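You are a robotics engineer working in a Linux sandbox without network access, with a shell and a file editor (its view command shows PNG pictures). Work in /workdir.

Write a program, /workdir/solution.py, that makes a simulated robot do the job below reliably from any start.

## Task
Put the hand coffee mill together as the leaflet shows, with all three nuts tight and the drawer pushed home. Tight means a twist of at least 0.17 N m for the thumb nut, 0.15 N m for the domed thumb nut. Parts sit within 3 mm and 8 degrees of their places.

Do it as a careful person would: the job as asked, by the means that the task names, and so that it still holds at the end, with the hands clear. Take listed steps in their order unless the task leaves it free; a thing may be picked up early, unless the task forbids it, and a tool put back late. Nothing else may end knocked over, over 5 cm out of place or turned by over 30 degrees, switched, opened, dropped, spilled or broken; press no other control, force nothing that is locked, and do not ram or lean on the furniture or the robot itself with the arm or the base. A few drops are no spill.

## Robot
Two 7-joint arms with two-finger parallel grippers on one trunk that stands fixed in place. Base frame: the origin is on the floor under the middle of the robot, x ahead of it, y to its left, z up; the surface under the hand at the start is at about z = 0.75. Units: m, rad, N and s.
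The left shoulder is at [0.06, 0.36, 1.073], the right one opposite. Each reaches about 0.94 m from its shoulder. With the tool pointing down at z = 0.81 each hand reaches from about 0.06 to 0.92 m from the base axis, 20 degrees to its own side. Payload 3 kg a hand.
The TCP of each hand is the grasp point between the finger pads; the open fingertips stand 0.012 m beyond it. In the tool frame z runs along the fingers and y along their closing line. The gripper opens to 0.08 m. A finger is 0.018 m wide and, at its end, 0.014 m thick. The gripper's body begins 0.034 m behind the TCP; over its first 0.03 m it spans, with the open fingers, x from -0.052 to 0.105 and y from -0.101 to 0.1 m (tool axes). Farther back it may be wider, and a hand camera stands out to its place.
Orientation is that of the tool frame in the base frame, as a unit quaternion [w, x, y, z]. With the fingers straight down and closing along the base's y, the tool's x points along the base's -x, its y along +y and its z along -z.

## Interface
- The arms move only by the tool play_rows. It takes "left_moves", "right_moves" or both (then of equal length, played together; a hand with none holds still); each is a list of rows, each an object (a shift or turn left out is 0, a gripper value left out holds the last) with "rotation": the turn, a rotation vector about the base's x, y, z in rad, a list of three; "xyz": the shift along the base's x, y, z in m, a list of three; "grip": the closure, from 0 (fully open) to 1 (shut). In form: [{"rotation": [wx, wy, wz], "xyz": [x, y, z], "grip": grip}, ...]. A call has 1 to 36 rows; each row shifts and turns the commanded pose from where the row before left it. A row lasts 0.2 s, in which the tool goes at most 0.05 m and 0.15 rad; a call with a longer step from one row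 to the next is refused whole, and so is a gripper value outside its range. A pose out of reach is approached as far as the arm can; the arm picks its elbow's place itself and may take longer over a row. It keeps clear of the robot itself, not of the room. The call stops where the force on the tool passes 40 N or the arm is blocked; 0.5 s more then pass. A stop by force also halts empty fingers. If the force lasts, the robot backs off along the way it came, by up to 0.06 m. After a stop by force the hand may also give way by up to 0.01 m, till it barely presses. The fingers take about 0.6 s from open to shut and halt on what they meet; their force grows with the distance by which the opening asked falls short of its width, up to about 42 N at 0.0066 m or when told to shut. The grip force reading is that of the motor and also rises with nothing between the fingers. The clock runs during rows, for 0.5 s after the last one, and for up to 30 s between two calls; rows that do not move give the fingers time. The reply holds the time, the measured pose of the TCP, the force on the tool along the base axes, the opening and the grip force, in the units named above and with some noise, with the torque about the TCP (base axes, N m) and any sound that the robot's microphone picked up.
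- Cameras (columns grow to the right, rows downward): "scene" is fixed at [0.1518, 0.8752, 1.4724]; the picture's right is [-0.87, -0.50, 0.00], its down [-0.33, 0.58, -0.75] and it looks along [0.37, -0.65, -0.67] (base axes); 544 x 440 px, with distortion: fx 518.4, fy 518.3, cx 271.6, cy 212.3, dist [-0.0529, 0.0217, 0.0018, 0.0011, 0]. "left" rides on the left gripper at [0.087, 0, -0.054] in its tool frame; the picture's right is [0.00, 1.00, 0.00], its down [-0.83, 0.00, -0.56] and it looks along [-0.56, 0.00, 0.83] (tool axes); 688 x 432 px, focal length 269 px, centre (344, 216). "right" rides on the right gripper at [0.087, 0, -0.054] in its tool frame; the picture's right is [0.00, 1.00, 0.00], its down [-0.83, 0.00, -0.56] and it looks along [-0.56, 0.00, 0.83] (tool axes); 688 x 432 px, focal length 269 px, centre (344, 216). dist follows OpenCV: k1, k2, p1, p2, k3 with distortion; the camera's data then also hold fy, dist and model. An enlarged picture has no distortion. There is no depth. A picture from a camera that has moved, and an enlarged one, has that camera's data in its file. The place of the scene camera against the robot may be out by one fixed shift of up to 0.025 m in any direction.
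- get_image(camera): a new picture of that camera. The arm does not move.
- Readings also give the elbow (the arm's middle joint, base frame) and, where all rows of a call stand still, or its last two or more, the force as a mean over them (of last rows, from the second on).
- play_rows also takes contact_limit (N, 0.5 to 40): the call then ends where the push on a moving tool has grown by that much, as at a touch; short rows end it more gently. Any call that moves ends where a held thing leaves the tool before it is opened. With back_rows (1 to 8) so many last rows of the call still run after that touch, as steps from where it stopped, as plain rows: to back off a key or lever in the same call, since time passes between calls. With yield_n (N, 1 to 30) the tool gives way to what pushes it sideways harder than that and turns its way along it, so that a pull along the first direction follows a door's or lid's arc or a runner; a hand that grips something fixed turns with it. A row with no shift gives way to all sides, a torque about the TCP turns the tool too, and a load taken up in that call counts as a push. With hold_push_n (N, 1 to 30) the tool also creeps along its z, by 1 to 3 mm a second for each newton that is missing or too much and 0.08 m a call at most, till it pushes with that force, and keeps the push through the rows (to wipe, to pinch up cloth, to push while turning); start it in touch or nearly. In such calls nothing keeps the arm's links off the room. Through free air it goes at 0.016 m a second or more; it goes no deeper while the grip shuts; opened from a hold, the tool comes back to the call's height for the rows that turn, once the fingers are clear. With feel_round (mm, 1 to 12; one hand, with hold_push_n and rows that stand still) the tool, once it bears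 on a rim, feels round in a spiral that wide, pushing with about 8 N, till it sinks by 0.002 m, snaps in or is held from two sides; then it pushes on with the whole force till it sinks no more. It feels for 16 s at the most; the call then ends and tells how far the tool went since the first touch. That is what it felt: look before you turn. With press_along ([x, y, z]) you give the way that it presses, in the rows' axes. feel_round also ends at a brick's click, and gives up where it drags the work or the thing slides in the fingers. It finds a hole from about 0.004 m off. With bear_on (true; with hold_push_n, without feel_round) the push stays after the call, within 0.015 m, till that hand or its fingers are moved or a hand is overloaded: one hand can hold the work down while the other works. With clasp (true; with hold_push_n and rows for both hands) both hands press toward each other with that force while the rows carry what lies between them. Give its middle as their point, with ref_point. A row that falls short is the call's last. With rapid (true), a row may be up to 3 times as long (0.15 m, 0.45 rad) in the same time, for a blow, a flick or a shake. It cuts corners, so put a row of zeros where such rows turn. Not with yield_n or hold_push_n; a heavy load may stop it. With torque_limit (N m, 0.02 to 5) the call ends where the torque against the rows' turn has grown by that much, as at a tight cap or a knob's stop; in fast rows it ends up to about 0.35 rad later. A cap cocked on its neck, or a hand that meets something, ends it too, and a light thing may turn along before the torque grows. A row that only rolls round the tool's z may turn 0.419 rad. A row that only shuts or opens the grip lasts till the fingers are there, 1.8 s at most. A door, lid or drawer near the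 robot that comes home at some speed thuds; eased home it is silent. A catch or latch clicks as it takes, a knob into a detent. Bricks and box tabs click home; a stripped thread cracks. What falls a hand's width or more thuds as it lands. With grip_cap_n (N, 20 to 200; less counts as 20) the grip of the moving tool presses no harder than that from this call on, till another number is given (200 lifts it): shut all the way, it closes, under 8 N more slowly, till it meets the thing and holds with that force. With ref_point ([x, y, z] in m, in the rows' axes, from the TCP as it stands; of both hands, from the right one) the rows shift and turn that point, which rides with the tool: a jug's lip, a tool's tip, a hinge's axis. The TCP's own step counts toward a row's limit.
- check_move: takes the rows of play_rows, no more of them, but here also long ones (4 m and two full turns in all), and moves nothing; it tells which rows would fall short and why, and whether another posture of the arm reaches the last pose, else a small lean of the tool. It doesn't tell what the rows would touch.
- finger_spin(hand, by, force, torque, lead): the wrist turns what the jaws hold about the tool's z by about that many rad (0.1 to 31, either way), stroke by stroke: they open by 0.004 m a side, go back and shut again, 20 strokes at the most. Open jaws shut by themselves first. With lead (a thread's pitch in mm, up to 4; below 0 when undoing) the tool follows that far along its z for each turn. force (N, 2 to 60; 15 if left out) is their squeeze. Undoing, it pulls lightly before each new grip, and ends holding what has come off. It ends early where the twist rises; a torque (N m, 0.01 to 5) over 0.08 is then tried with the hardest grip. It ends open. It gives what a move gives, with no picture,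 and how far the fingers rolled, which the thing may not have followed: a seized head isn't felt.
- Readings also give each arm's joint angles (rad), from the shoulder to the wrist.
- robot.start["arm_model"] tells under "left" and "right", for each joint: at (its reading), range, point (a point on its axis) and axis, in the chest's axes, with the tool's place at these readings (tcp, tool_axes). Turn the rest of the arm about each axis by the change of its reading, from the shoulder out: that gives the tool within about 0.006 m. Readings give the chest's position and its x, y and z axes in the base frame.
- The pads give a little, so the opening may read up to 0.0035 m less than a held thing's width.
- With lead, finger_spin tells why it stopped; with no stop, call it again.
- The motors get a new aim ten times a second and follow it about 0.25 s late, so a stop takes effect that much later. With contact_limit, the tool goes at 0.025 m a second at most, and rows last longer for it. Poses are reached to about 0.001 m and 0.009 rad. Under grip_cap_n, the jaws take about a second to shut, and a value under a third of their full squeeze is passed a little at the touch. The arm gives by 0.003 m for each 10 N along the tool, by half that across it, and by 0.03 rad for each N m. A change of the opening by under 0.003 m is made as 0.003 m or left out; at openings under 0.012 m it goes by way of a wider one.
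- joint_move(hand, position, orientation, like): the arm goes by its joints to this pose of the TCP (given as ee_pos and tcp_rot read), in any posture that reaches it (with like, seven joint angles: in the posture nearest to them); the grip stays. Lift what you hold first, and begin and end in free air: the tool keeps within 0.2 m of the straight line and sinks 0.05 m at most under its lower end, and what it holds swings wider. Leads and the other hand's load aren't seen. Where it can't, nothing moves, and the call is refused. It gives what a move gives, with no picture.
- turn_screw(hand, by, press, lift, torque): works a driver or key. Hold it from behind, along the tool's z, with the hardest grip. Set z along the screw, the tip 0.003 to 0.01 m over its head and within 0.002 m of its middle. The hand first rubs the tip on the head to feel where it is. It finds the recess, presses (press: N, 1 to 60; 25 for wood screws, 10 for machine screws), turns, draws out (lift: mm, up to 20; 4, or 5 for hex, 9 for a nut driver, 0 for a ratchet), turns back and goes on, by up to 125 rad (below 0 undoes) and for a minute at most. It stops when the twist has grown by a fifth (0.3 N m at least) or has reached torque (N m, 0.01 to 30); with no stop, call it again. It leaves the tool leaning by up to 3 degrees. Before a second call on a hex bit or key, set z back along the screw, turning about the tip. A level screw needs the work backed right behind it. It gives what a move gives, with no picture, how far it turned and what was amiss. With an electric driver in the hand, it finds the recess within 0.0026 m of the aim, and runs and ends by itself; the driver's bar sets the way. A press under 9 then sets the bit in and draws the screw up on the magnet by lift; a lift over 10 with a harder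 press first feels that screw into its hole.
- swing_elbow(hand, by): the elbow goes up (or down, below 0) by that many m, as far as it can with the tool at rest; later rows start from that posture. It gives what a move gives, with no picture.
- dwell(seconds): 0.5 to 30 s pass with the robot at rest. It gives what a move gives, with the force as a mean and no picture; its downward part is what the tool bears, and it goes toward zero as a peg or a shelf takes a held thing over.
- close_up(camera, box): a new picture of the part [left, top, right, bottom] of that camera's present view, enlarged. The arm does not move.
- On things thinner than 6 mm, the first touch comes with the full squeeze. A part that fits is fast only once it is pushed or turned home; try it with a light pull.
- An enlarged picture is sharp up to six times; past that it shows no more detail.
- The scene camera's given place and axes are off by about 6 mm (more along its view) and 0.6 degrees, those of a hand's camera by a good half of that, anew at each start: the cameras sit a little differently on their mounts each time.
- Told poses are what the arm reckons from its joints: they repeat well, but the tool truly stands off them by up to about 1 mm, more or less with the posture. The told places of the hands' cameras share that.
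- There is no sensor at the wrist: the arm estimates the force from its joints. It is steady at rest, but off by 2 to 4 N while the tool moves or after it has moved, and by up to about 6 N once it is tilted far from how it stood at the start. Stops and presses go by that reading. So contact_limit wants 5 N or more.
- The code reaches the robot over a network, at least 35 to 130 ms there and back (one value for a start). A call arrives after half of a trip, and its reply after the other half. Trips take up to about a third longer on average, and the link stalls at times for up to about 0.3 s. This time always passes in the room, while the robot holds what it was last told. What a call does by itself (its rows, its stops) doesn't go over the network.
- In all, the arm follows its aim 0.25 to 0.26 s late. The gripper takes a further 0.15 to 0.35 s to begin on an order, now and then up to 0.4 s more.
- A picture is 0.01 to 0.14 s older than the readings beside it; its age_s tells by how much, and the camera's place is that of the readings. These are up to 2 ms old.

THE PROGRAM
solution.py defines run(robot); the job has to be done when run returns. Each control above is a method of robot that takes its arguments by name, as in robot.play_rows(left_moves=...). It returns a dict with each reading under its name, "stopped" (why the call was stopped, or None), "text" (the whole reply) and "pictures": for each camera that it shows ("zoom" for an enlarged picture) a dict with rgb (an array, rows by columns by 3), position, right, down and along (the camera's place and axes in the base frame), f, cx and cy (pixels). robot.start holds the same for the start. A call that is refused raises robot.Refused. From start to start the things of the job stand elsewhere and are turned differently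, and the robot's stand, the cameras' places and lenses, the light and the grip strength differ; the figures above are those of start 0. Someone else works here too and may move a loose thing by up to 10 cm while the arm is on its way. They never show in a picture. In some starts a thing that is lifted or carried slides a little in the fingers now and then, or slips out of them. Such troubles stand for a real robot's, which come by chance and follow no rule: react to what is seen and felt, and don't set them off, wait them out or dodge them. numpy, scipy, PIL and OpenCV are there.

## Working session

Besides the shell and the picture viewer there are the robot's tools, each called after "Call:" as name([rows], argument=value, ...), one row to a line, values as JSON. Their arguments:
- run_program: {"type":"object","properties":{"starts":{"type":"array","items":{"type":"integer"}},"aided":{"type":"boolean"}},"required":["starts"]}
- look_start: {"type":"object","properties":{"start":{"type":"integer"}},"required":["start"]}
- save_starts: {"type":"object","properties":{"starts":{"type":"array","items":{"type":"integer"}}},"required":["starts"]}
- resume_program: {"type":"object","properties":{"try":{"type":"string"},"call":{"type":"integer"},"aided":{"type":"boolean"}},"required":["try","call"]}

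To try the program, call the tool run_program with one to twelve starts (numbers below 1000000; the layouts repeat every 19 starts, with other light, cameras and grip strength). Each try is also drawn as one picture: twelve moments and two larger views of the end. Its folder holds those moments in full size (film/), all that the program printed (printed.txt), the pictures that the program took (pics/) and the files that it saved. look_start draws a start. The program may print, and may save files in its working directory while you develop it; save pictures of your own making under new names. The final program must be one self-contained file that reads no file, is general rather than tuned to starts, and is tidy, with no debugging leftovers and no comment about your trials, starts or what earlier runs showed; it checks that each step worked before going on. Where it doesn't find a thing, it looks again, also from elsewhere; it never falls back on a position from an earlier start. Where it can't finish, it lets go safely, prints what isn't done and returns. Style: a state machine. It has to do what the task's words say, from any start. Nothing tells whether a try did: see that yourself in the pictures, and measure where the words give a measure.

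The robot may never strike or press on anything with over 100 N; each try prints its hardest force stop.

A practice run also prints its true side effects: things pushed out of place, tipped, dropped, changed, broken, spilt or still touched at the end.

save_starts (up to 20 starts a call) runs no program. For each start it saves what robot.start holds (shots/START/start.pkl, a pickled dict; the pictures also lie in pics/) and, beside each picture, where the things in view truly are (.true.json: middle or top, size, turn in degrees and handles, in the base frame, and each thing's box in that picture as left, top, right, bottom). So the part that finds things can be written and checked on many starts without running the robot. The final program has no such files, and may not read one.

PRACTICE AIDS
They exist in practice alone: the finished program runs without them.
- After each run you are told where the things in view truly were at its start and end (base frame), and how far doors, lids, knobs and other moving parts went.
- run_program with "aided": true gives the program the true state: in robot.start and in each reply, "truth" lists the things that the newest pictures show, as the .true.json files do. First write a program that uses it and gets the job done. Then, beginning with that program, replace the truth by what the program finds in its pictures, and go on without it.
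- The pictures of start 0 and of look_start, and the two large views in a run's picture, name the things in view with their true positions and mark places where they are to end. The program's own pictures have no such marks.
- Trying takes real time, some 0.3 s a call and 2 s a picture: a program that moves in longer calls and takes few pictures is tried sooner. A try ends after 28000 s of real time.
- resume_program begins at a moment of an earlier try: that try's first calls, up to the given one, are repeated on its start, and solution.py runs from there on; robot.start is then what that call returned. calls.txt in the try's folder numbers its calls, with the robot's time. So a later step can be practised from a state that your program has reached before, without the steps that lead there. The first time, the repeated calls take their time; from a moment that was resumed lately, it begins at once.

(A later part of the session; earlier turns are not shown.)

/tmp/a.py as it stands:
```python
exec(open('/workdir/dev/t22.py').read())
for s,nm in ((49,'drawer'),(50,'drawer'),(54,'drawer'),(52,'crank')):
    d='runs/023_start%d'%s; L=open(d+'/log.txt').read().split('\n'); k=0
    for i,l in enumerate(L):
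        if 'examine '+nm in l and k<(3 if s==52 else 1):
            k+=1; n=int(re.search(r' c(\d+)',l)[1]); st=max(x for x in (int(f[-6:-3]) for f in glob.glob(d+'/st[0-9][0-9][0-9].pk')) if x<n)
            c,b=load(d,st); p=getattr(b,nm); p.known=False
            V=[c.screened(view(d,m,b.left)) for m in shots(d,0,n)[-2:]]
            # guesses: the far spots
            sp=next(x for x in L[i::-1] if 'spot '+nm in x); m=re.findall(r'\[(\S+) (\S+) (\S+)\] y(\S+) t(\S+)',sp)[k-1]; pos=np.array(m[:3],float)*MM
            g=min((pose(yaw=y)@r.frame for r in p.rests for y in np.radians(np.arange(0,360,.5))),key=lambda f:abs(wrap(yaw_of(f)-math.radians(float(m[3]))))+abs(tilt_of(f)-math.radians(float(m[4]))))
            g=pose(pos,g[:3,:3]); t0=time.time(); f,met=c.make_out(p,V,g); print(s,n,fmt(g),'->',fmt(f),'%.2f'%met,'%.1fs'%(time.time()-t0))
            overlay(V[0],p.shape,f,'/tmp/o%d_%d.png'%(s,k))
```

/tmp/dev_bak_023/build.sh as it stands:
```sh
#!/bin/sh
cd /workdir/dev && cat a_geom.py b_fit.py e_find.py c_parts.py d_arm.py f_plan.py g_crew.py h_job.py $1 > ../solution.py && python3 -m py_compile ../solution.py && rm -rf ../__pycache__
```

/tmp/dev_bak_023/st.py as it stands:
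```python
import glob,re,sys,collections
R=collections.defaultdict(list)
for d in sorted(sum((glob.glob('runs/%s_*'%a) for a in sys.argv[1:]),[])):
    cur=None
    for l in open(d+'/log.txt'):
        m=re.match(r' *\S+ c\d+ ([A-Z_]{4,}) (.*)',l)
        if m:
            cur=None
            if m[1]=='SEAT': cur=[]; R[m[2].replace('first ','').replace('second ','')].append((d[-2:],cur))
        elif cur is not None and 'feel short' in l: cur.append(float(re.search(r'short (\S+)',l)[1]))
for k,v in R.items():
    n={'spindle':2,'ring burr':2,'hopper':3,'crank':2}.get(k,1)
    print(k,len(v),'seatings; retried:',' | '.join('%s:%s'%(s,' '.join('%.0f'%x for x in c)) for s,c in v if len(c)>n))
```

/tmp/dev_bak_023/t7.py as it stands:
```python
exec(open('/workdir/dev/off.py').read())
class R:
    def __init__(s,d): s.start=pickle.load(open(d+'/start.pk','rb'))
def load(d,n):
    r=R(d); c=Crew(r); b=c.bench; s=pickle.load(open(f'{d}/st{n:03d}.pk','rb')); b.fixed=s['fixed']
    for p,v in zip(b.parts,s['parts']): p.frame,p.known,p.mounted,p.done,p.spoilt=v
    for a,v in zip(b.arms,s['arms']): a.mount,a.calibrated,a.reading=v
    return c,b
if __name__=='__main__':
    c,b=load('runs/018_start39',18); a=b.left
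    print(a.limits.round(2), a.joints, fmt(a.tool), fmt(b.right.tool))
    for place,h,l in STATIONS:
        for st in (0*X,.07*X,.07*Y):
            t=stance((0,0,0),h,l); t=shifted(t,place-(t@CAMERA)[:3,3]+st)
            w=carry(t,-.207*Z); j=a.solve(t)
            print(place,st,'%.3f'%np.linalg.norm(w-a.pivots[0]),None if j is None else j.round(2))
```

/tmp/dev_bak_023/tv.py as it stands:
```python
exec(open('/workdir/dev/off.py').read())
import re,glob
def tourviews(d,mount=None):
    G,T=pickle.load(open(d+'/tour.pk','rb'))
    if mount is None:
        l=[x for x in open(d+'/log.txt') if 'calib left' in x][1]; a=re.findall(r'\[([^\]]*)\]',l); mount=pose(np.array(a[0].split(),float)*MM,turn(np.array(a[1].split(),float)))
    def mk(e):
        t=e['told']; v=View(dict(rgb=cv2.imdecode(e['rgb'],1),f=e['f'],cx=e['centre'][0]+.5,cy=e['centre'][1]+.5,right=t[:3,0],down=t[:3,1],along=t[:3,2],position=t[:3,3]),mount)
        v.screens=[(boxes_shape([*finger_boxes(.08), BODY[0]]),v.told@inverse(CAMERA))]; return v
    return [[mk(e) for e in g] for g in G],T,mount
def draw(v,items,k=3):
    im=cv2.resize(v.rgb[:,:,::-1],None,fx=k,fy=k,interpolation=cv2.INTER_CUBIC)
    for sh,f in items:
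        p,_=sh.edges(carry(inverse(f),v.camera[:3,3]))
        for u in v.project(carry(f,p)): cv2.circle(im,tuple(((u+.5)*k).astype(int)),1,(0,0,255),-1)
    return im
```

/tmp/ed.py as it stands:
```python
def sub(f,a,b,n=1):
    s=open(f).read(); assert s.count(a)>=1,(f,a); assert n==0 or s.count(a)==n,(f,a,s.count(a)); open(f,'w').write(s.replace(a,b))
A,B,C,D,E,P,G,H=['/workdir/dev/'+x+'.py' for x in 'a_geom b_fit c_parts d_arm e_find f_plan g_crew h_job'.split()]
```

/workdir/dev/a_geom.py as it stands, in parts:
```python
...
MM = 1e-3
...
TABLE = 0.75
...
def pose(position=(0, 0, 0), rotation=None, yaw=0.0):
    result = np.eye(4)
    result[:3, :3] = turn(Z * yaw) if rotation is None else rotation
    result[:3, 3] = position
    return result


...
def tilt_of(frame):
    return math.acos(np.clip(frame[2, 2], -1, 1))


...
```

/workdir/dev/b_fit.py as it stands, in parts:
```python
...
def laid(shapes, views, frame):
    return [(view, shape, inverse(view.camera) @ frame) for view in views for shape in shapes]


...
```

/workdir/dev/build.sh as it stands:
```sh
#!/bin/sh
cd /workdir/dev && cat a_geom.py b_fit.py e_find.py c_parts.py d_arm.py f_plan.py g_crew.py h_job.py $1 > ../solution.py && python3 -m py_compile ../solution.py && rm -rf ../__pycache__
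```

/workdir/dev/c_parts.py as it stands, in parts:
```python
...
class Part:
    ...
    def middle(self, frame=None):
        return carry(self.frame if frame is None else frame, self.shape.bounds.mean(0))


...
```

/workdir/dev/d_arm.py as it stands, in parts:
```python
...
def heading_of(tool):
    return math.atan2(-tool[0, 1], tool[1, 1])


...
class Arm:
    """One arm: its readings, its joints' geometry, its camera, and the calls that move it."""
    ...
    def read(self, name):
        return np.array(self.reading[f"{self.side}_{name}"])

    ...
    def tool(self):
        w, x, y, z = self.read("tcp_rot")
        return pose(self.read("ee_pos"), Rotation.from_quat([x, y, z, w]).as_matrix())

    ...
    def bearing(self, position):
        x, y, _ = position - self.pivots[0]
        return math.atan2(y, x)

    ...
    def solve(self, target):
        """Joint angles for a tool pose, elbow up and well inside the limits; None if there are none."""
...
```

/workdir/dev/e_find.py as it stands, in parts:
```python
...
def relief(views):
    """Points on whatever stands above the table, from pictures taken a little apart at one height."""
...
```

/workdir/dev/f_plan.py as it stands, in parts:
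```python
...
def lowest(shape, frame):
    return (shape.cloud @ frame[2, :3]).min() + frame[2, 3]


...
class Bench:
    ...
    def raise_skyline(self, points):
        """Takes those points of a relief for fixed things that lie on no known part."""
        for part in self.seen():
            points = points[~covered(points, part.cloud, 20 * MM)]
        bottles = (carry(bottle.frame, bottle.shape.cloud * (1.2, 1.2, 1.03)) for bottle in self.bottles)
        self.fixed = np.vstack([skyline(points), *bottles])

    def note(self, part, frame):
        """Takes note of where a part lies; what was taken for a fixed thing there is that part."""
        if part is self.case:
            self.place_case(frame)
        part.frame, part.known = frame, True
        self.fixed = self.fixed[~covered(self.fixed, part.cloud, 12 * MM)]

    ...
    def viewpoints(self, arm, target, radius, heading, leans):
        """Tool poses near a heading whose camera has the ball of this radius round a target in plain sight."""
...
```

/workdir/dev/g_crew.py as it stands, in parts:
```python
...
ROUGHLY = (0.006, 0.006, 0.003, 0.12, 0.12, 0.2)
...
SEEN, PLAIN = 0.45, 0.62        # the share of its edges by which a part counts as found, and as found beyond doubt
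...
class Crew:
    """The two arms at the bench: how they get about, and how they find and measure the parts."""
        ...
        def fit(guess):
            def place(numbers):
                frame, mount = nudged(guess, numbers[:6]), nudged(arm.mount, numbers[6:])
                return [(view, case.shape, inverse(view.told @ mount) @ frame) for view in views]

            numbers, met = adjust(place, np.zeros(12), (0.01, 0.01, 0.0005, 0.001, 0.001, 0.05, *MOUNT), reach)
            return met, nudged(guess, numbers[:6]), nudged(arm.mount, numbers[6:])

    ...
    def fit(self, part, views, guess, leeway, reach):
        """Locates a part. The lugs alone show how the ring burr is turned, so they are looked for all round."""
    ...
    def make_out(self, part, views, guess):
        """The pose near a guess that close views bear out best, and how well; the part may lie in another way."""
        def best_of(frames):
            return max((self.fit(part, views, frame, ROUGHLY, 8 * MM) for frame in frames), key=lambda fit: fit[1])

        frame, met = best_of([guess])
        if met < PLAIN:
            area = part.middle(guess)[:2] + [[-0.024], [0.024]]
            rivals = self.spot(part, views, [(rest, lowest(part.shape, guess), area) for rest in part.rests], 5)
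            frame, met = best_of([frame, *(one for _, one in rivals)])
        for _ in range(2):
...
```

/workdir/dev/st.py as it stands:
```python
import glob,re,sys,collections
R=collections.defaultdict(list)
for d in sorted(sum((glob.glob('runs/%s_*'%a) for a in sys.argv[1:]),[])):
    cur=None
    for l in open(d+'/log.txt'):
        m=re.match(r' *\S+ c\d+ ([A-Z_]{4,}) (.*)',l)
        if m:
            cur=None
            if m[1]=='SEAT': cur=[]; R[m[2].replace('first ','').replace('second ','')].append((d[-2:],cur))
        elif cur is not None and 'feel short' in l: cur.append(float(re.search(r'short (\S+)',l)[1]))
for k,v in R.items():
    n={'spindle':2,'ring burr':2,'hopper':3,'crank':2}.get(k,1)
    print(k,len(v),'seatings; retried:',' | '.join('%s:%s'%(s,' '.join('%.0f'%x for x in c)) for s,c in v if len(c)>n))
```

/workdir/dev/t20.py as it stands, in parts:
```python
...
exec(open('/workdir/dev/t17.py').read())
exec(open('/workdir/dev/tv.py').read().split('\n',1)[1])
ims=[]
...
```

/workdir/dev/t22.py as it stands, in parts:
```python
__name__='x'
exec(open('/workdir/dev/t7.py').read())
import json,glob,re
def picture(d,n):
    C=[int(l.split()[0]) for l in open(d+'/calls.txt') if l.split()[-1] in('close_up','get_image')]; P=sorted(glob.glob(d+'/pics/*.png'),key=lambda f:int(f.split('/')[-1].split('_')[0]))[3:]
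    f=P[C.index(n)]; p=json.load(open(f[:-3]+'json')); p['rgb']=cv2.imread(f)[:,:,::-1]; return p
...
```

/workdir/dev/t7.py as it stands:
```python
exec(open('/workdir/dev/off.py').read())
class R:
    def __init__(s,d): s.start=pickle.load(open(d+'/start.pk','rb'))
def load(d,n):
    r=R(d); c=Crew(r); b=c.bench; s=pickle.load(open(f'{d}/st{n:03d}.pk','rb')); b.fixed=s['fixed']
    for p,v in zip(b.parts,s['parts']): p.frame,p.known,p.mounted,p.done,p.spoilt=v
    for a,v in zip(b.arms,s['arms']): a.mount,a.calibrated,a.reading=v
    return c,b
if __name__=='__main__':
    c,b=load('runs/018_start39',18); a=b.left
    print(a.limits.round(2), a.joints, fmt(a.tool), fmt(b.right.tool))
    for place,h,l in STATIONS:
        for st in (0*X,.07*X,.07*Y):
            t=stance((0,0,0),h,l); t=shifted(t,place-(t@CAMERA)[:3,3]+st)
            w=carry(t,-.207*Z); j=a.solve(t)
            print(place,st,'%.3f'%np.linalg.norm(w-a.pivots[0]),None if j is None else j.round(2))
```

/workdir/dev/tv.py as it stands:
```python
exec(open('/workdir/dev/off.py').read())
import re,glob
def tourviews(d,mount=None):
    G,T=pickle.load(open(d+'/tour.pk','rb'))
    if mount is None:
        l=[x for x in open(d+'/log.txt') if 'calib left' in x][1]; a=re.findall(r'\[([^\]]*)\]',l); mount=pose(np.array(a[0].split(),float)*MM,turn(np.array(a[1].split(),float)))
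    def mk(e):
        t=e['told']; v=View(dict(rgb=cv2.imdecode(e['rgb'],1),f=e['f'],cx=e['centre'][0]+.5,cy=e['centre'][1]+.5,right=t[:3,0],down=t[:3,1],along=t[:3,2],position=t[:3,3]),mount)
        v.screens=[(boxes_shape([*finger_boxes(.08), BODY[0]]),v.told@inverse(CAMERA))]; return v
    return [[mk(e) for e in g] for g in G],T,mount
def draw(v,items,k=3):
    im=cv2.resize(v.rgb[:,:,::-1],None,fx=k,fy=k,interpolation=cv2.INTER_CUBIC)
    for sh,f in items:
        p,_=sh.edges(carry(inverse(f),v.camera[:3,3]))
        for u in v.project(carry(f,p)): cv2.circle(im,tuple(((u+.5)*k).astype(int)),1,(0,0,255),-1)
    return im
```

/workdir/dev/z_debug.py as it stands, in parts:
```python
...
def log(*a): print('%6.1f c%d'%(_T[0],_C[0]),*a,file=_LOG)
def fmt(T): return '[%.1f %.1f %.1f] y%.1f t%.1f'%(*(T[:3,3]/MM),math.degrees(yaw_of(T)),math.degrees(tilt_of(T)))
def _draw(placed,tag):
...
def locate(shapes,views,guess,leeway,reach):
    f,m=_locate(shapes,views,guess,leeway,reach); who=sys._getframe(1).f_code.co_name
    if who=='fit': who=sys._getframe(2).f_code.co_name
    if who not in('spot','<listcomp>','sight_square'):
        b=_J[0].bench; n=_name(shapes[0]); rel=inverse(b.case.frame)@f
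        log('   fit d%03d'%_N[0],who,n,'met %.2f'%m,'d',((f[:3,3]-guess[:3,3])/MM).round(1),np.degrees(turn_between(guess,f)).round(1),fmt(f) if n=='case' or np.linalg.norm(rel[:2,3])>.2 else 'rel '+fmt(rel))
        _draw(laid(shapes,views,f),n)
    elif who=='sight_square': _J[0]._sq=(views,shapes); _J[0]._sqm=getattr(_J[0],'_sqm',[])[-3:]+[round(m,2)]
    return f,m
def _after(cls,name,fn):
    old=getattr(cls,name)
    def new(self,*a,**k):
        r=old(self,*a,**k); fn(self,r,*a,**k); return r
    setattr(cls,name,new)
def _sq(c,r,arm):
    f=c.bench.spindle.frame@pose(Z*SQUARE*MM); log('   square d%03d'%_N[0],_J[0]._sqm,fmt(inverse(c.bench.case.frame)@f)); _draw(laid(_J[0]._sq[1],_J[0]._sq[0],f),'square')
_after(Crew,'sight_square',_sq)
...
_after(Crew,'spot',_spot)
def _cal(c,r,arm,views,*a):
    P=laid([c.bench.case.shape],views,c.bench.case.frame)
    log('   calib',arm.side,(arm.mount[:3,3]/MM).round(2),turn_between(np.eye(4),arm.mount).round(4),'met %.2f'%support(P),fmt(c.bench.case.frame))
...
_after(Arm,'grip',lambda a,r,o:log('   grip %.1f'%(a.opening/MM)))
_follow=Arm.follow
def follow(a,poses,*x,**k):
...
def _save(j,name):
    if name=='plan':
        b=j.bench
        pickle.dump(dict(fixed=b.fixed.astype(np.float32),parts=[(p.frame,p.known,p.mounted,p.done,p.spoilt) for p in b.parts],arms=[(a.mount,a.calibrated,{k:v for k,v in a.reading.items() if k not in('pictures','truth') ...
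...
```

View /tmp/m.png

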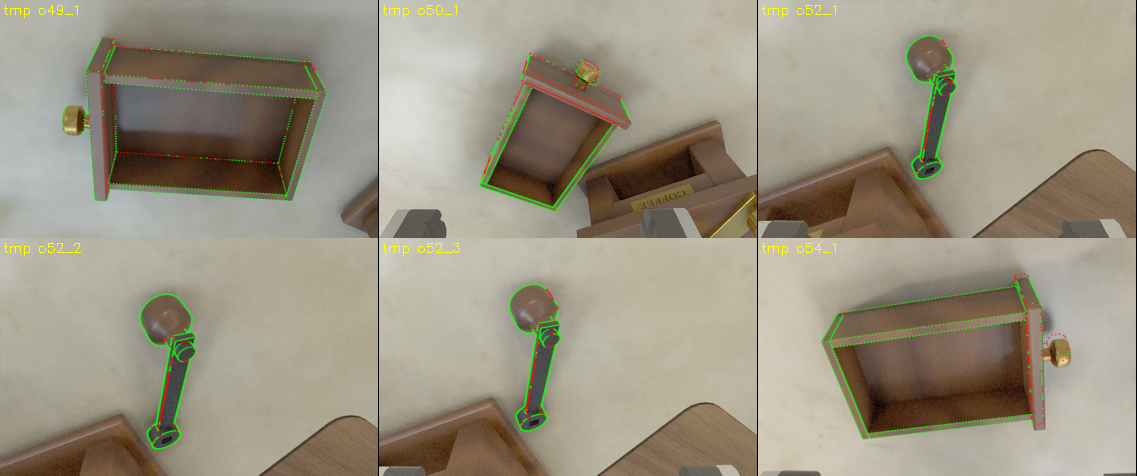

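```bash
cd /workdir; cat > /tmp/e2.py <<'EOF'
exec(open('/tmp/ed.py').read())
sub(G,'''        def best_of(frames):
            return max((self.fit(part, views, frame, ROUGHLY, 8 * MM) for frame in frames), key=lambda fit: fit[1])

        frame, met = best_of([guess])
        if met < PLAIN:
''','''        def best_of(frames):
            fits = [self.fit(part, views, frame, ROUGHLY, 8 * MM) for frame in frames]
            fits = [(frame, met * (lowest(part.shape, frame) > TABLE - 3.5 * MM)) for frame, met in fits]
            return max(fits, key=lambda fit: fit[1] + 0.05 * (tilt_of(fit[0]) < 0.1))

        frame, met = best_of([guess])
        if met < PLAIN or tilt_of(frame) > 0.1:
''')
EOF
python3 /tmp/e2.py; OMP_NUM_THREADS=1 python3 /tmp/a.py; cat > /tmp/b.py <<'EOF'
exec(open('/workdir/dev/t7.py').read().replace("if __name__=='__main__'","if 0"))
exec(open('/workdir/dev/tv.py').read().split('\n',1)[1])
d='runs/023_start55'; Gs,T,mount=tourviews(d); c=Crew(R(d)); b=c.bench; b.left.mount=mount
b.note(b.case,pose((.6601,.4029,.75),yaw=math.radians(-85))); b.raise_skyline(np.vstack([relief(g) for g in Gs]))
p=b.hopper; f=pose((.689,.6704,.75),yaw=math.radians(157)); p.frame=f; target=p.middle(); arm=b.left
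for h in arm.bearing(target)+np.array([.7,-.9])*-arm.handed:
    for t in islice(b.viewpoints(arm,target,.093,h,(0,.3)),3): print('%.2f'%h,fmt(t),'%.2f'%heading_of(t),arm.solve(t).round(2))
print(open(d+'/calls.txt').read()[-150:])
EOF
OMP_NUM_THREADS=1 python3 /tmp/b.py
```

```text
49 616 [396.8 -50.0 791.7] yaw 168.5 tilt 177.04 -> [396.4 -50.1 749.6] yaw -11.5 tilt 0.38 0.67 1.8s
50 760 [546.7 132.8 790.4] yaw 79.0 tilt 177.04 -> [546.2 132.3 749.8] yaw -100.9 tilt 0.17 0.72 2.5s
54 716 [461.3 196.5 790.2] yaw -69.0 tilt 177.04 -> [461.0 197.0 749.7] yaw 111.3 tilt 0.20 0.75 2.0s
52 441 [549.4 365.2 750.1] yaw -149.5 tilt 0.00 -> [549.4 367.6 763.3] yaw -150.5 tilt 150.15 0.66 2.3s
52 445 [549.8 365.1 762.2] yaw -150.5 tilt 162.98 -> [549.5 367.5 763.2] yaw -150.5 tilt 150.10 0.67 2.3s
52 449 [551.4 362.6 764.0] yaw -149.3 tilt 135.60 -> [549.4 367.5 763.6] yaw -150.5 tilt 150.30 0.67 2.3s
1.16 [664.7 614.9 939.3] yaw -113.6 tilt 180.00 1.16 [-0.4   0.46 -0.    1.77 -0.    0.9   0.76]
1.16 [685.0 661.3 950.0] yaw -113.6 tilt 162.81 1.16 [-0.51  0.73  0.01  1.27  0.18  1.38  0.61]
1.16 [645.3 628.4 939.3] yaw -136.1 tilt 180.00 0.77 [-0.43  0.43 -0.    1.83 -0.    0.88  0.34]
-0.44 [634.2 696.3 939.3] yaw 154.7 tilt 180.00 -0.44 [-0.53  0.49 -0.    1.73 -0.    0.92 -0.97]
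-0.44 [680.1 674.6 950.0] yaw 154.7 tilt 162.81 -0.44 [-0.4   0.7  -0.01  1.32 -0.22  1.32 -0.78]
-0.44 [648.3 715.3 939.3] yaw 132.2 tilt 180.00 -0.83 [-0.54  0.56 -0.    1.62 -0.    0.96 -1.38]
s play_rows
45 69.4 s close_up
46 72.8 s play_rows
47 72.9 s close_up
48 92.0 s play_rows
49 92.8 s play_rows
50 93.7 s play_rows
51 94.8 s play_rows
```

```bash
cd /workdir; python3 - <<'EOF'
exec(open('/tmp/ed.py').read())
sub('dev/z_debug.py',"_follow=Arm.follow","""_travel=Crew.travel
def travel(c,arm,goal,*a):
    t0,q0=arm.tool,arm.joints
    try: _travel(c,arm,goal,*a)
    except Setback as e:
        log('   travel:',e,'from',fmt(t0),'h%.2f'%heading_of(t0),q0.round(2).tolist(),'to',fmt(goal),'h%.2f'%heading_of(goal),'now',fmt(arm.tool)); _save(_J[0],'plan'); raise
Crew.travel=travel
_after(Arm,'wriggle',lambda a,r,t,*x:log('   wriggle short %.1f'%(r/MM),'F',a.reading[a.side+'_ft_force'],'side',((a.tool[:3,3]-t[:3,3])/MM).round(1)))
_follow=Arm.follow""")
sub('dev/z_debug.py',"_J[0]._sqm,fmt(","[float(x) for x in _J[0]._sqm],r,fmt(")
sub('dev/z_debug.py',"if who not in('spot','<listcomp>','sight_square'):","if who not in('spot','<listcomp>','sight_square','best_of'):")
sub('dev/z_debug.py',"def _cal(","""def _mo(c,r,part,views,guess):
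    log('   make_out d%03d'%_N[0],part.name,'met %.2f'%r[1],fmt(guess),'->',fmt(r[0])); _draw(laid([part.shape],views,r[0]),'ex')
_after(Crew,'make_out',_mo)
def _cal(""")
EOF
sh dev/build.sh z_debug.py
```

```text
(no output)
```

Call:
run_program(starts=[55,57,58,59,60,61,62,63])

```text
start 55: the program ran to its end; ended at 1552 s after 834 calls; force stops 0; side effects: none; picture: runs/028_start55/film.png
truly, at the start (base frame, m): mill case middle [0.66, 0.402, 0.802], turned -85.0 degrees; burr spindle middle [0.681, 0.264, 0.808], turned -80.0 degrees; ring burr middle [0.409, 0.385, 0.765], turned -57.0 degrees; hopper middle [0.689, 0.669, 0.777], turned 157.0 degrees; thrust collar middle [0.542, 0.475, 0.754], turned 123.0 degrees; crank middle [0.723, 0.067, 0.769], turned -159.0 degrees; grounds drawer middle [0.554, 0.137, 0.771], turned -19.0 degrees; thumb nut middle [0.47, 0.31, 0.759], turned -105.0 degrees; thumb nut middle [0.318, 0.248, 0.759], turned -133.0 degrees; domed thumb nut middle [0.734, 0.141, 0.76], turned -67.0 degrees; vanilla syrup middle [0.578, -0.065, 0.816], turned -84.0 degrees; mint syrup middle [0.508, -0.14, 0.816], turned -87.0 degrees; cherry syrup middle [0.668, -0.145, 0.816], turned -98.0 degrees
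truly, at the end (base frame, m): mill case middle [0.654, 0.397, 0.802], turned -41.0 degrees; burr spindle middle [0.654, 0.397, 0.862], turned -115.0 degrees; ring burr middle [0.653, 0.397, 0.832], turned -40.0 degrees; hopper middle [0.654, 0.397, 0.864], turned -176.0 degrees; thrust collar middle [0.655, 0.397, 0.895], turned 83.0 degrees; crank middle [0.697, 0.383, 0.918], turned -19.0 degrees; grounds drawer middle [0.612, 0.35, 0.783], turned -42.0 degrees; thumb nut middle [0.572, 0.392, 0.85], turned -165.0 degrees; thumb nut middle [0.736, 0.403, 0.85], turned -177.0 degrees; domed thumb nut middle [0.655, 0.397, 0.919], turned 110.0 degrees; dip pump middle [0.683, -0.505, 0.832], turned -90.0 degrees
case: the left arm finds no way
case: the left arm finds no way
case: the left arm finds no way
hopper: the part slipped out of the fingers
hopper: the part slipped out of the fingers
drawer: the drawer will not go in
drawer: the drawer will not go in
drawer: the case is not where it was seen
drawer: the case is not where it was seen
Not done: drawer.

start 57: the program ran to its end; ended at 956 s after 579 calls; force stops 0; side effects: none; picture: runs/028_start57/film.png
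truly, at the start (base frame, m): mill case middle [0.622, 0.269, 0.802], turned -2.0 degrees; burr spindle middle [0.753, 0.283, 0.808], turned -66.0 degrees; ring burr middle [0.444, 0.287, 0.765], turned -62.0 degrees; hopper middle [0.667, 0.592, 0.777], turned 71.0 degrees; thrust collar middle [0.553, 0.385, 0.754], turned -53.0 degrees; crank middle [0.488, 0.1, 0.769], turned 25.0 degrees; grounds drawer middle [0.495, -0.053, 0.771], turned 137.0 degrees; thumb nut middle [0.44, 0.187, 0.759], turned -108.0 degrees; thumb nut middle [0.771, 0.056, 0.759], turned 58.0 degrees; domed thumb nut middle [0.756, 0.195, 0.76], turned 28.0 degrees; vanilla syrup middle [0.628, -0.165, 0.816], turned -84.0 degrees; mint syrup middle [0.558, -0.24, 0.816], turned -87.0 degrees; cherry syrup middle [0.718, -0.245, 0.816], turned -98.0 degrees
truly, at the end (base frame, m): mill case middle [0.591, 0.277, 0.802], turned -1.0 degrees; burr spindle middle [0.593, 0.277, 0.863], turned 4.0 degrees; ring burr middle [0.592, 0.277, 0.832], turned -1.0 degrees; hopper middle [0.593, 0.277, 0.864], turned 44.0 degrees; thrust collar middle [0.593, 0.278, 0.895], turned -53.0 degrees; crank middle [0.637, 0.285, 0.917], turned 10.0 degrees; grounds drawer middle [0.592, 0.257, 0.783], turned -1.0 degrees; thumb nut middle [0.532, 0.22, 0.85], turned -119.0 degrees; thumb nut middle [0.651, 0.334, 0.85], turned 40.0 degrees; domed thumb nut middle [0.594, 0.277, 0.919], turned 1.0 degrees
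The mill is put together.

start 58: the program ran to its end; ended at 899 s after 479 calls; force stops 0; side effects: none; picture: runs/028_start58/film.png
truly, at the start (base frame, m): mill case middle [0.762, 0.296, 0.802], turned -173.0 degrees; burr spindle middle [0.595, 0.226, 0.808], turned 99.0 degrees; ring burr middle [0.505, 0.415, 0.765], turned 16.0 degrees; hopper middle [0.659, 0.554, 0.777], turned 93.0 degrees; thrust collar middle [0.67, 0.421, 0.754], turned 147.0 degrees; crank middle [0.773, 0.014, 0.769], turned 175.0 degrees; grounds drawer middle [0.533, 0.049, 0.771], turned 93.0 degrees; thumb nut middle [0.58, 0.327, 0.759], turned 117.0 degrees; thumb nut middle [0.576, 0.43, 0.759], turned 60.0 degrees; domed thumb nut middle [0.565, 0.161, 0.76], turned -77.0 degrees; vanilla syrup middle [0.678, -0.115, 0.816], turned -84.0 degrees; mint syrup middle [0.608, -0.19, 0.816], turned -87.0 degrees; cherry syrup middle [0.768, -0.195, 0.816], turned -98.0 degrees
truly, at the end (base frame, m): mill case middle [0.64, 0.201, 0.802], turned 159.0 degrees; burr spindle middle [0.64, 0.201, 0.862], turned 9.0 degrees; ring burr middle [0.64, 0.2, 0.832], turned -21.0 degrees; hopper middle [0.64, 0.201, 0.864], turned 24.0 degrees; thrust collar middle [0.67, 0.42, 0.754], turned 146.0 degrees; crank middle [0.773, 0.014, 0.769], turned 175.0 degrees; grounds drawer middle [0.533, 0.049, 0.771], turned 93.0 degrees; thumb nut middle [0.565, 0.168, 0.85], turned -98.0 degrees; thumb nut middle [0.65, 0.308, 0.761], turned -16.0 degrees
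hopper: the part slipped out of the fingers
second thumb nut: the part slipped out of the fingers
second thumb nut: the part slipped out of the fingers
second thumb nut: the second thumb nut is nowhere to be seen
second thumb nut: the second thumb nut is nowhere to be seen
second thumb nut: the second thumb nut is nowhere to be seen
second thumb nut: the right arm finds no way
Not done: second thumb nut, collar, crank, domed nut, drawer.

start 59: the program ran to its end; ended at 1379 s after 749 calls; force stops 0; side effects: none; picture: runs/028_start59/film.png
truly, at the start (base frame, m): mill case middle [0.657, 0.207, 0.802], turned -170.0 degrees; burr spindle middle [0.522, 0.325, 0.808], turned -53.0 degrees; ring burr middle [0.606, 0.409, 0.765], turned 15.0 degrees; hopper middle [0.667, 0.592, 0.777], turned 137.0 degrees; thrust collar middle [0.682, 0.371, 0.754], turned 58.0 degrees; crank middle [0.429, 0.275, 0.769], turned -64.0 degrees; grounds drawer middle [0.849, -0.067, 0.771], turned -55.0 degrees; thumb nut middle [0.673, 0.05, 0.759], turned 152.0 degrees; thumb nut middle [0.471, 0.05, 0.759], turned 157.0 degrees; domed thumb nut middle [0.604, -0.068, 0.76], turned 22.0 degrees; vanilla syrup middle [0.628, -0.165, 0.816], turned -84.0 degrees; mint syrup middle [0.558, -0.24, 0.816], turned -87.0 degrees; cherry syrup middle [0.718, -0.245, 0.816], turned -98.0 degrees
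truly, at the end (base frame, m): mill case middle [0.66, 0.206, 0.802], turned -168.0 degrees; burr spindle middle [0.66, 0.206, 0.862], turned -175.0 degrees; ring burr middle [0.661, 0.206, 0.832], turned 12.0 degrees; hopper middle [0.66, 0.206, 0.864], turned -123.0 degrees; thrust collar middle [0.66, 0.206, 0.895], turned -7.0 degrees; crank middle [0.616, 0.197, 0.918], turned -168.0 degrees; grounds drawer middle [0.656, 0.225, 0.783], turned -168.0 degrees; thumb nut middle [0.615, 0.137, 0.85], turned 91.0 degrees
hopper: the part slipped out of the fingers
hopper: the hopper is nowhere to be seen
hopper: the hopper is nowhere to be seen
hopper: the hopper is nowhere to be seen
domed nut: the part slipped out of the fingers
drawer: the part slipped out of the fingers
The mill is put together.

start 60: the program ran to its end; ended at 981 s after 603 calls; force stops 0; side effects: none; picture: runs/028_start60/film.png
truly, at the start (base frame, m): mill case middle [0.664, 0.262, 0.802], turned -85.0 degrees; burr spindle middle [0.655, 0.105, 0.808], turned -68.0 degrees; ring burr middle [0.533, 0.33, 0.765], turned -1.0 degrees; hopper middle [0.692, 0.539, 0.777], turned 176.0 degrees; thrust collar middle [0.766, 0.393, 0.754], turned 95.0 degrees; crank middle [0.72, 0.065, 0.769], turned -95.0 degrees; grounds drawer middle [0.492, 0.065, 0.771], turned -1.0 degrees; thumb nut middle [0.666, -0.007, 0.759], turned 155.0 degrees; thumb nut middle [0.785, 0.035, 0.759], turned 41.0 degrees; domed thumb nut middle [0.573, 0.389, 0.76], turned 84.0 degrees; vanilla syrup middle [0.628, -0.165, 0.816], turned -84.0 degrees; mint syrup middle [0.558, -0.24, 0.816], turned -87.0 degrees; cherry syrup middle [0.718, -0.245, 0.816], turned -98.0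 degrees; mill leaflet middle [0.917, 0.26, 0.883], turned -90.0 degrees
truly, at the end (base frame, m): mill case middle [0.631, 0.233, 0.802], turned -54.0 degrees; burr spindle middle [0.631, 0.233, 0.862], turned -61.0 degrees; ring burr middle [0.631, 0.233, 0.832], turned -54.0 degrees; hopper middle [0.631, 0.233, 0.864], turned 171.0 degrees; thrust collar middle [0.631, 0.233, 0.895], turned 41.0 degrees; crank middle [0.658, 0.197, 0.918], turned -54.0 degrees; grounds drawer middle [0.615, 0.222, 0.783], turned -54.0 degrees; thumb nut middle [0.712, 0.221, 0.85], turned 144.0 degrees; thumb nut middle [0.55, 0.246, 0.85], turned -93.0 degrees; domed thumb nut middle [0.632, 0.232, 0.919], turned -96.0 degrees
The mill is put together.

start 61: the program ran to its end; ended at 1272 s after 692 calls; force stops 0; side effects: none; picture: runs/028_start61/film.png
truly, at the start (base frame, m): mill case middle [0.695, 0.293, 0.802], turned 57.0 degrees; burr spindle middle [0.625, 0.599, 0.808], turned 93.0 degrees; ring burr middle [0.5, 0.31, 0.765], turned -161.0 degrees; hopper middle [0.429, 0.484, 0.777], turned 103.0 degrees; thrust collar middle [0.529, 0.22, 0.754], turned -83.0 degrees; crank middle [0.621, 0.076, 0.769], turned 99.0 degrees; grounds drawer middle [0.472, 0.026, 0.771], turned 129.0 degrees; thumb nut middle [0.775, 0.089, 0.759], turned -76.0 degrees; thumb nut middle [0.725, 0.098, 0.759], turned 93.0 degrees; domed thumb nut middle [0.464, 0.207, 0.76], turned -128.0 degrees; vanilla syrup middle [0.628, -0.165, 0.816], turned -84.0 degrees; mint syrup middle [0.558, -0.24, 0.816], turned -87.0 degrees; cherry syrup middle [0.718, -0.245, 0.816], turned -98.0 degrees
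truly, at the end (base frame, m): mill case middle [0.666, 0.271, 0.802], turned -7.0 degrees; burr spindle middle [0.667, 0.271, 0.862], turned 77.0 degrees; ring burr middle [0.667, 0.271, 0.832], turned 173.0 degrees; hopper middle [0.667, 0.27, 0.864], turned 38.0 degrees; thrust collar middle [0.667, 0.27, 0.895], turned -96.0 degrees; crank middle [0.712, 0.265, 0.918], turned -7.0 degrees; grounds drawer middle [0.658, 0.191, 0.782], turned -6.0 degrees; thumb nut middle [0.731, 0.322, 0.85], turned -90.0 degrees; thumb nut middle [0.602, 0.22, 0.85], turned 66.0 degrees; domed thumb nut middle [0.668, 0.27, 0.919], turned 73.0 degrees
drawer: the drawer does not sit in its place
drawer: no hand can get at it
drawer: no hand can get at it
drawer: no hand can get at it
drawer: the drawer is nowhere to be seen
drawer: the drawer is nowhere to be seen
Not done: drawer.

start 62: the program ran to its end; ended at 991 s after 577 calls; force stops 0; side effects: none; picture: runs/028_start62/film.png
truly, at the start (base frame, m): mill case middle [0.617, 0.328, 0.802], turned 152.0 degrees; burr spindle middle [0.708, 0.544, 0.808], turned -82.0 degrees; ring burr middle [0.615, 0.507, 0.765], turned -117.0 degrees; hopper middle [0.535, 0.667, 0.777], turned -180.0 degrees; thrust collar middle [0.528, 0.469, 0.754], turned 42.0 degrees; crank middle [0.655, -0.032, 0.769], turned 22.0 degrees; grounds drawer middle [0.574, 0.121, 0.771], turned 131.0 degrees; thumb nut middle [0.709, 0.171, 0.759], turned -158.0 degrees; thumb nut middle [0.709, 0.039, 0.759], turned -53.0 degrees; domed thumb nut middle [0.452, 0.155, 0.76], turned -129.0 degrees; dip pump middle [0.683, -0.555, 0.832], turned -90.0 degrees; syrup stand middle [0.563, -0.38, 0.767],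 turned -90.0 degrees; dip pump middle [0.683, -0.61, 0.832], turned -90.0 degrees; dip pump middle [0.683, -0.665, 0.832], turned -90.0 degrees; mint syrup middle [0.508, -0.19, 0.816], turned -87.0 degrees; cherry syrup middle [0.668, -0.195, 0.816], turned -98.0 degrees
truly, at the end (base frame, m): mill case middle [0.556, 0.324, 0.802], turned -168.0 degrees; burr spindle middle [0.557, 0.324, 0.862], turned -176.0 degrees; ring burr middle [0.557, 0.324, 0.832], turned -167.0 degrees; hopper middle [0.557, 0.324, 0.864], turned -123.0 degrees; thrust collar middle [0.557, 0.324, 0.895], turned -33.0 degrees; crank middle [0.513, 0.316, 0.918], turned -169.0 degrees; grounds drawer middle [0.552, 0.343, 0.783], turned -168.0 degrees; thumb nut middle [0.601, 0.393, 0.85], turned 10.0 degrees; thumb nut middle [0.512, 0.255, 0.85], turned -136.0 degrees; domed thumb nut middle [0.556, 0.324, 0.919], turned -15.0 degrees; syrup stand middle [0.563, -0.38, 0.767], turned -90.0 degrees
The mill is put together.

start 63: the program ran to its end; ended at 940 s after 534 calls; force stops 0; side effects: none; picture: runs/028_start63/film.png
truly, at the start (base frame, m): mill case middle [0.637, 0.263, 0.802], turned 174.0 degrees; burr spindle middle [0.763, 0.351, 0.808], turned 81.0 degrees; ring burr middle [0.601, 0.442, 0.765], turned 147.0 degrees; hopper middle [0.658, 0.597, 0.777], turned 120.0 degrees; thrust collar middle [0.51, 0.36, 0.754], turned 87.0 degrees; crank middle [0.706, 0.038, 0.769], turned 77.0 degrees; grounds drawer middle [0.356, 0.166, 0.771], turned -57.0 degrees; thumb nut middle [0.427, 0.376, 0.759], turned 166.0 degrees; thumb nut middle [0.593, 0.109, 0.759], turned 106.0 degrees; domed thumb nut middle [0.483, 0.093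, 0.76], turned -20.0 degrees; vanilla syrup middle [0.628, -0.165, 0.816], turned -84.0 degrees; mint syrup middle [0.558, -0.24, 0.816], turned -87.0 degrees; cherry syrup middle [0.718, -0.245, 0.816], turned -98.0 degrees
truly, at the end (base frame, m): mill case middle [0.633, 0.264, 0.802], turned -171.0 degrees; burr spindle middle [0.633, 0.264, 0.862], turned -46.0 degrees; ring burr middle [0.633, 0.264, 0.832], turned -172.0 degrees; hopper middle [0.632, 0.264, 0.864], turned 54.0 degrees; thrust collar middle [0.632, 0.264, 0.895], turned -39.0 degrees; crank middle [0.665, 0.296, 0.913], turned 44.0 degrees; grounds drawer middle [0.356, 0.166, 0.771], turned -57.0 degrees; thumb nut middle [0.584, 0.198, 0.85], turned 90.0 degrees; thumb nut middle [0.681, 0.33, 0.85], turned -90.0 degrees; domed thumb nut middle [0.593, 0.222, 0.851], turned -84.0 degrees
domed nut: the part slipped out of the fingers
domed nut: the domed nut is nowhere to be seen
domed nut: the domed nut is nowhere to be seen
domed nut: the domed nut is nowhere to be seen
domed nut: the domed nut is nowhere to be seen
domed nut: the domed nut is nowhere to be seen
Not done: domed nut, drawer.
```

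```bash
cd /workdir; grep "travel:\|SETBACK" runs/028_start55/log.txt | cut -c1-260; python3 dev/st.py 028; grep -c wriggle runs/028_*/log.txt; grep -h "wriggle" runs/028_*/log.txt | cut -c1-120
```

```text
 103.2 c48    travel: the left arm finds no way from [781.3 412.6 970.5] y4.6 t163.1 h-3.06 [-0.05, 0.96, -0.04, 0.79, 0.04, 1.68, -3.14] to [612.1 398.5 884.2] y95.0 t180.0 h-1.48 now [778.8 412.8 1029.7] y5.0 t163.2
 103.2 c48   SETBACK the left arm finds no way
 114.0 c49    travel: the left arm finds no way from [778.8 412.8 1029.7] y5.0 t163.2 h-3.05 [-0.06, 1.06, -0.04, 0.47, 0.03, 1.9, -3.14] to [708.3 406.8 884.2] y95.0 t180.0 h-1.48 now [777.7 413.4 1032.7] y5.0 t163.2
 114.0 c49   SETBACK the left arm finds no way
 126.0 c50    travel: the left arm finds no way from [777.7 413.4 1032.7] y5.0 t163.2 h-3.05 [-0.07, 1.01, -0.0, 0.55, 0.01, 1.87, -3.13] to [656.0 450.8 884.2] y5.0 t180.0 h-3.05 now [776.3 412.0 1040.4] y4.9 t163.3
 126.0 c50   SETBACK the left arm finds no way
 254.1 c138   SETBACK the part slipped out of the fingers
 254.8 c139    travel: the part slipped out of the fingers from [688.4 669.3 825.2] y96.9 t179.7 h-1.45 [-0.83, 0.84, 0.45, 1.55, -0.44, 0.86, -1.66] to [643.3 681.8 1023.8] y-119.4 t154.2 h1.06 now [688.2 669.0 833.0] y96.9 t179.9
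 254.8 c139   SETBACK the part slipped out of the fingers
1207.8 c650   SETBACK the drawer will not go in
1302.2 c704   SETBACK the drawer will not go in
1405.2 c760   SETBACK the case is not where it was seen
1468.5 c786   SETBACK the case is not where it was seen
spindle 8 seatings; retried: 58:7 0 5 2
ring burr 8 seatings; retried: 
hopper 8 seatings; retried: 
thumb nut 15 seatings; retried: 
collar 7 seatings; retried: 
crank 7 seatings; retried: 
domed nut 6 seatings; retried: 
drawer 8 seatings; retried: 55:80 70 63 | 55:66 64 66 | 55:65 55 | 62:79 76
runs/028_start55/log.txt:9
runs/028_start57/log.txt:4
runs/028_start58/log.txt:2
runs/028_start59/log.txt:0
runs/028_start60/log.txt:2
runs/028_start61/log.txt:2
runs/028_start62/log.txt:3
runs/028_start63/log.txt:1
 318.8 c176    wriggle short 0.7 F [0.3, 0.6, -1.4] side [-2.7 -0.6  0.7]
1157.8 c630    wriggle short 62.9 F [-0.5, -1.1, -0.7] side [-51.8 -35.9   7.3]
1182.9 c641    wriggle short 58.3 F [0.0, -5.2, 2.5] side [-47.1 -34.3  -0.5]
1206.7 c649    wriggle short 59.0 F [-3.1, -7.2, 2.9] side [-46.9 -35.7  -1.4]
1251.6 c681    wriggle short 60.1 F [0.2, -2.0, -0.1] side [-49.4 -34.4   0.8]
1276.7 c692    wriggle short 58.5 F [-1.9, -6.1, 2.5] side [-44.7 -37.9   0.3]
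1301.2 c703    wriggle short 60.2 F [-6.4, -5.6, 2.8] side [-44.2 -40.9   1. ]
1362.9 c739    wriggle short 58.5 F [-8.5, -3.4, 6.2] side [-42.3 -40.4   1. ]
1387.1 c750    wriggle short -24.2 F [-2.9, -0.8, 0.7] side [15.4 19.1  3.9]
 283.9 c197    wriggle short 0.3 F [2.7, 0.2, 9.0] side [-2.6 -0.7  0.3]
 450.6 c282    wriggle short 0.9 F [-3.6, 1.7, 2.1] side [-2.1  1.8  0.9]
 670.1 c419    wriggle short 1.0 F [-0.8, -1.2, -0.3] side [ 0.8 -1.6  1. ]
 926.9 c563    wriggle short -19.4 F [0.8, -0.6, -1.2] side [-2.5 19.4  1.9]
 283.1 c127    wriggle short 4.4 F [2.7, 2.4, 6.2] side [2.9 2.  4.4]
 312.9 c147    wriggle short 4.7 F [2.7, 0.5, 6.6] side [-1.7 -0.1  4.7]
 440.7 c277    wriggle short 0.1 F [2.6, -0.1, 1.4] side [-0.4  0.1  0.1]
 606.0 c360    wriggle short 1.3 F [-1.0, -0.8, 2.3] side [ 1.6 -0.4  1.3]
 648.2 c412    wriggle short 2.0 F [4.6, -0.7, -0.2] side [-1.6  0.6  2. ]
 949.4 c571    wriggle short 5.4 F [0.7, -2.4, 0.4] side [-1.4 -5.3  4.3]
 441.7 c270    wriggle short 0.5 F [-0.1, -1.0, 1.0] side [-0.9  0.2  0.5]
 954.4 c552    wriggle short 68.8 F [0.2, -0.4, -0.6] side [-12.   67.9   2.5]
 974.3 c563    wriggle short -3.6 F [-0.4, -0.3, -0.7] side [-0.3 -3.8  0.2]
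 581.2 c352    wriggle short 1.6 F [-0.7, 0.1, 4.6] side [-1.3  0.2  1.6]
```

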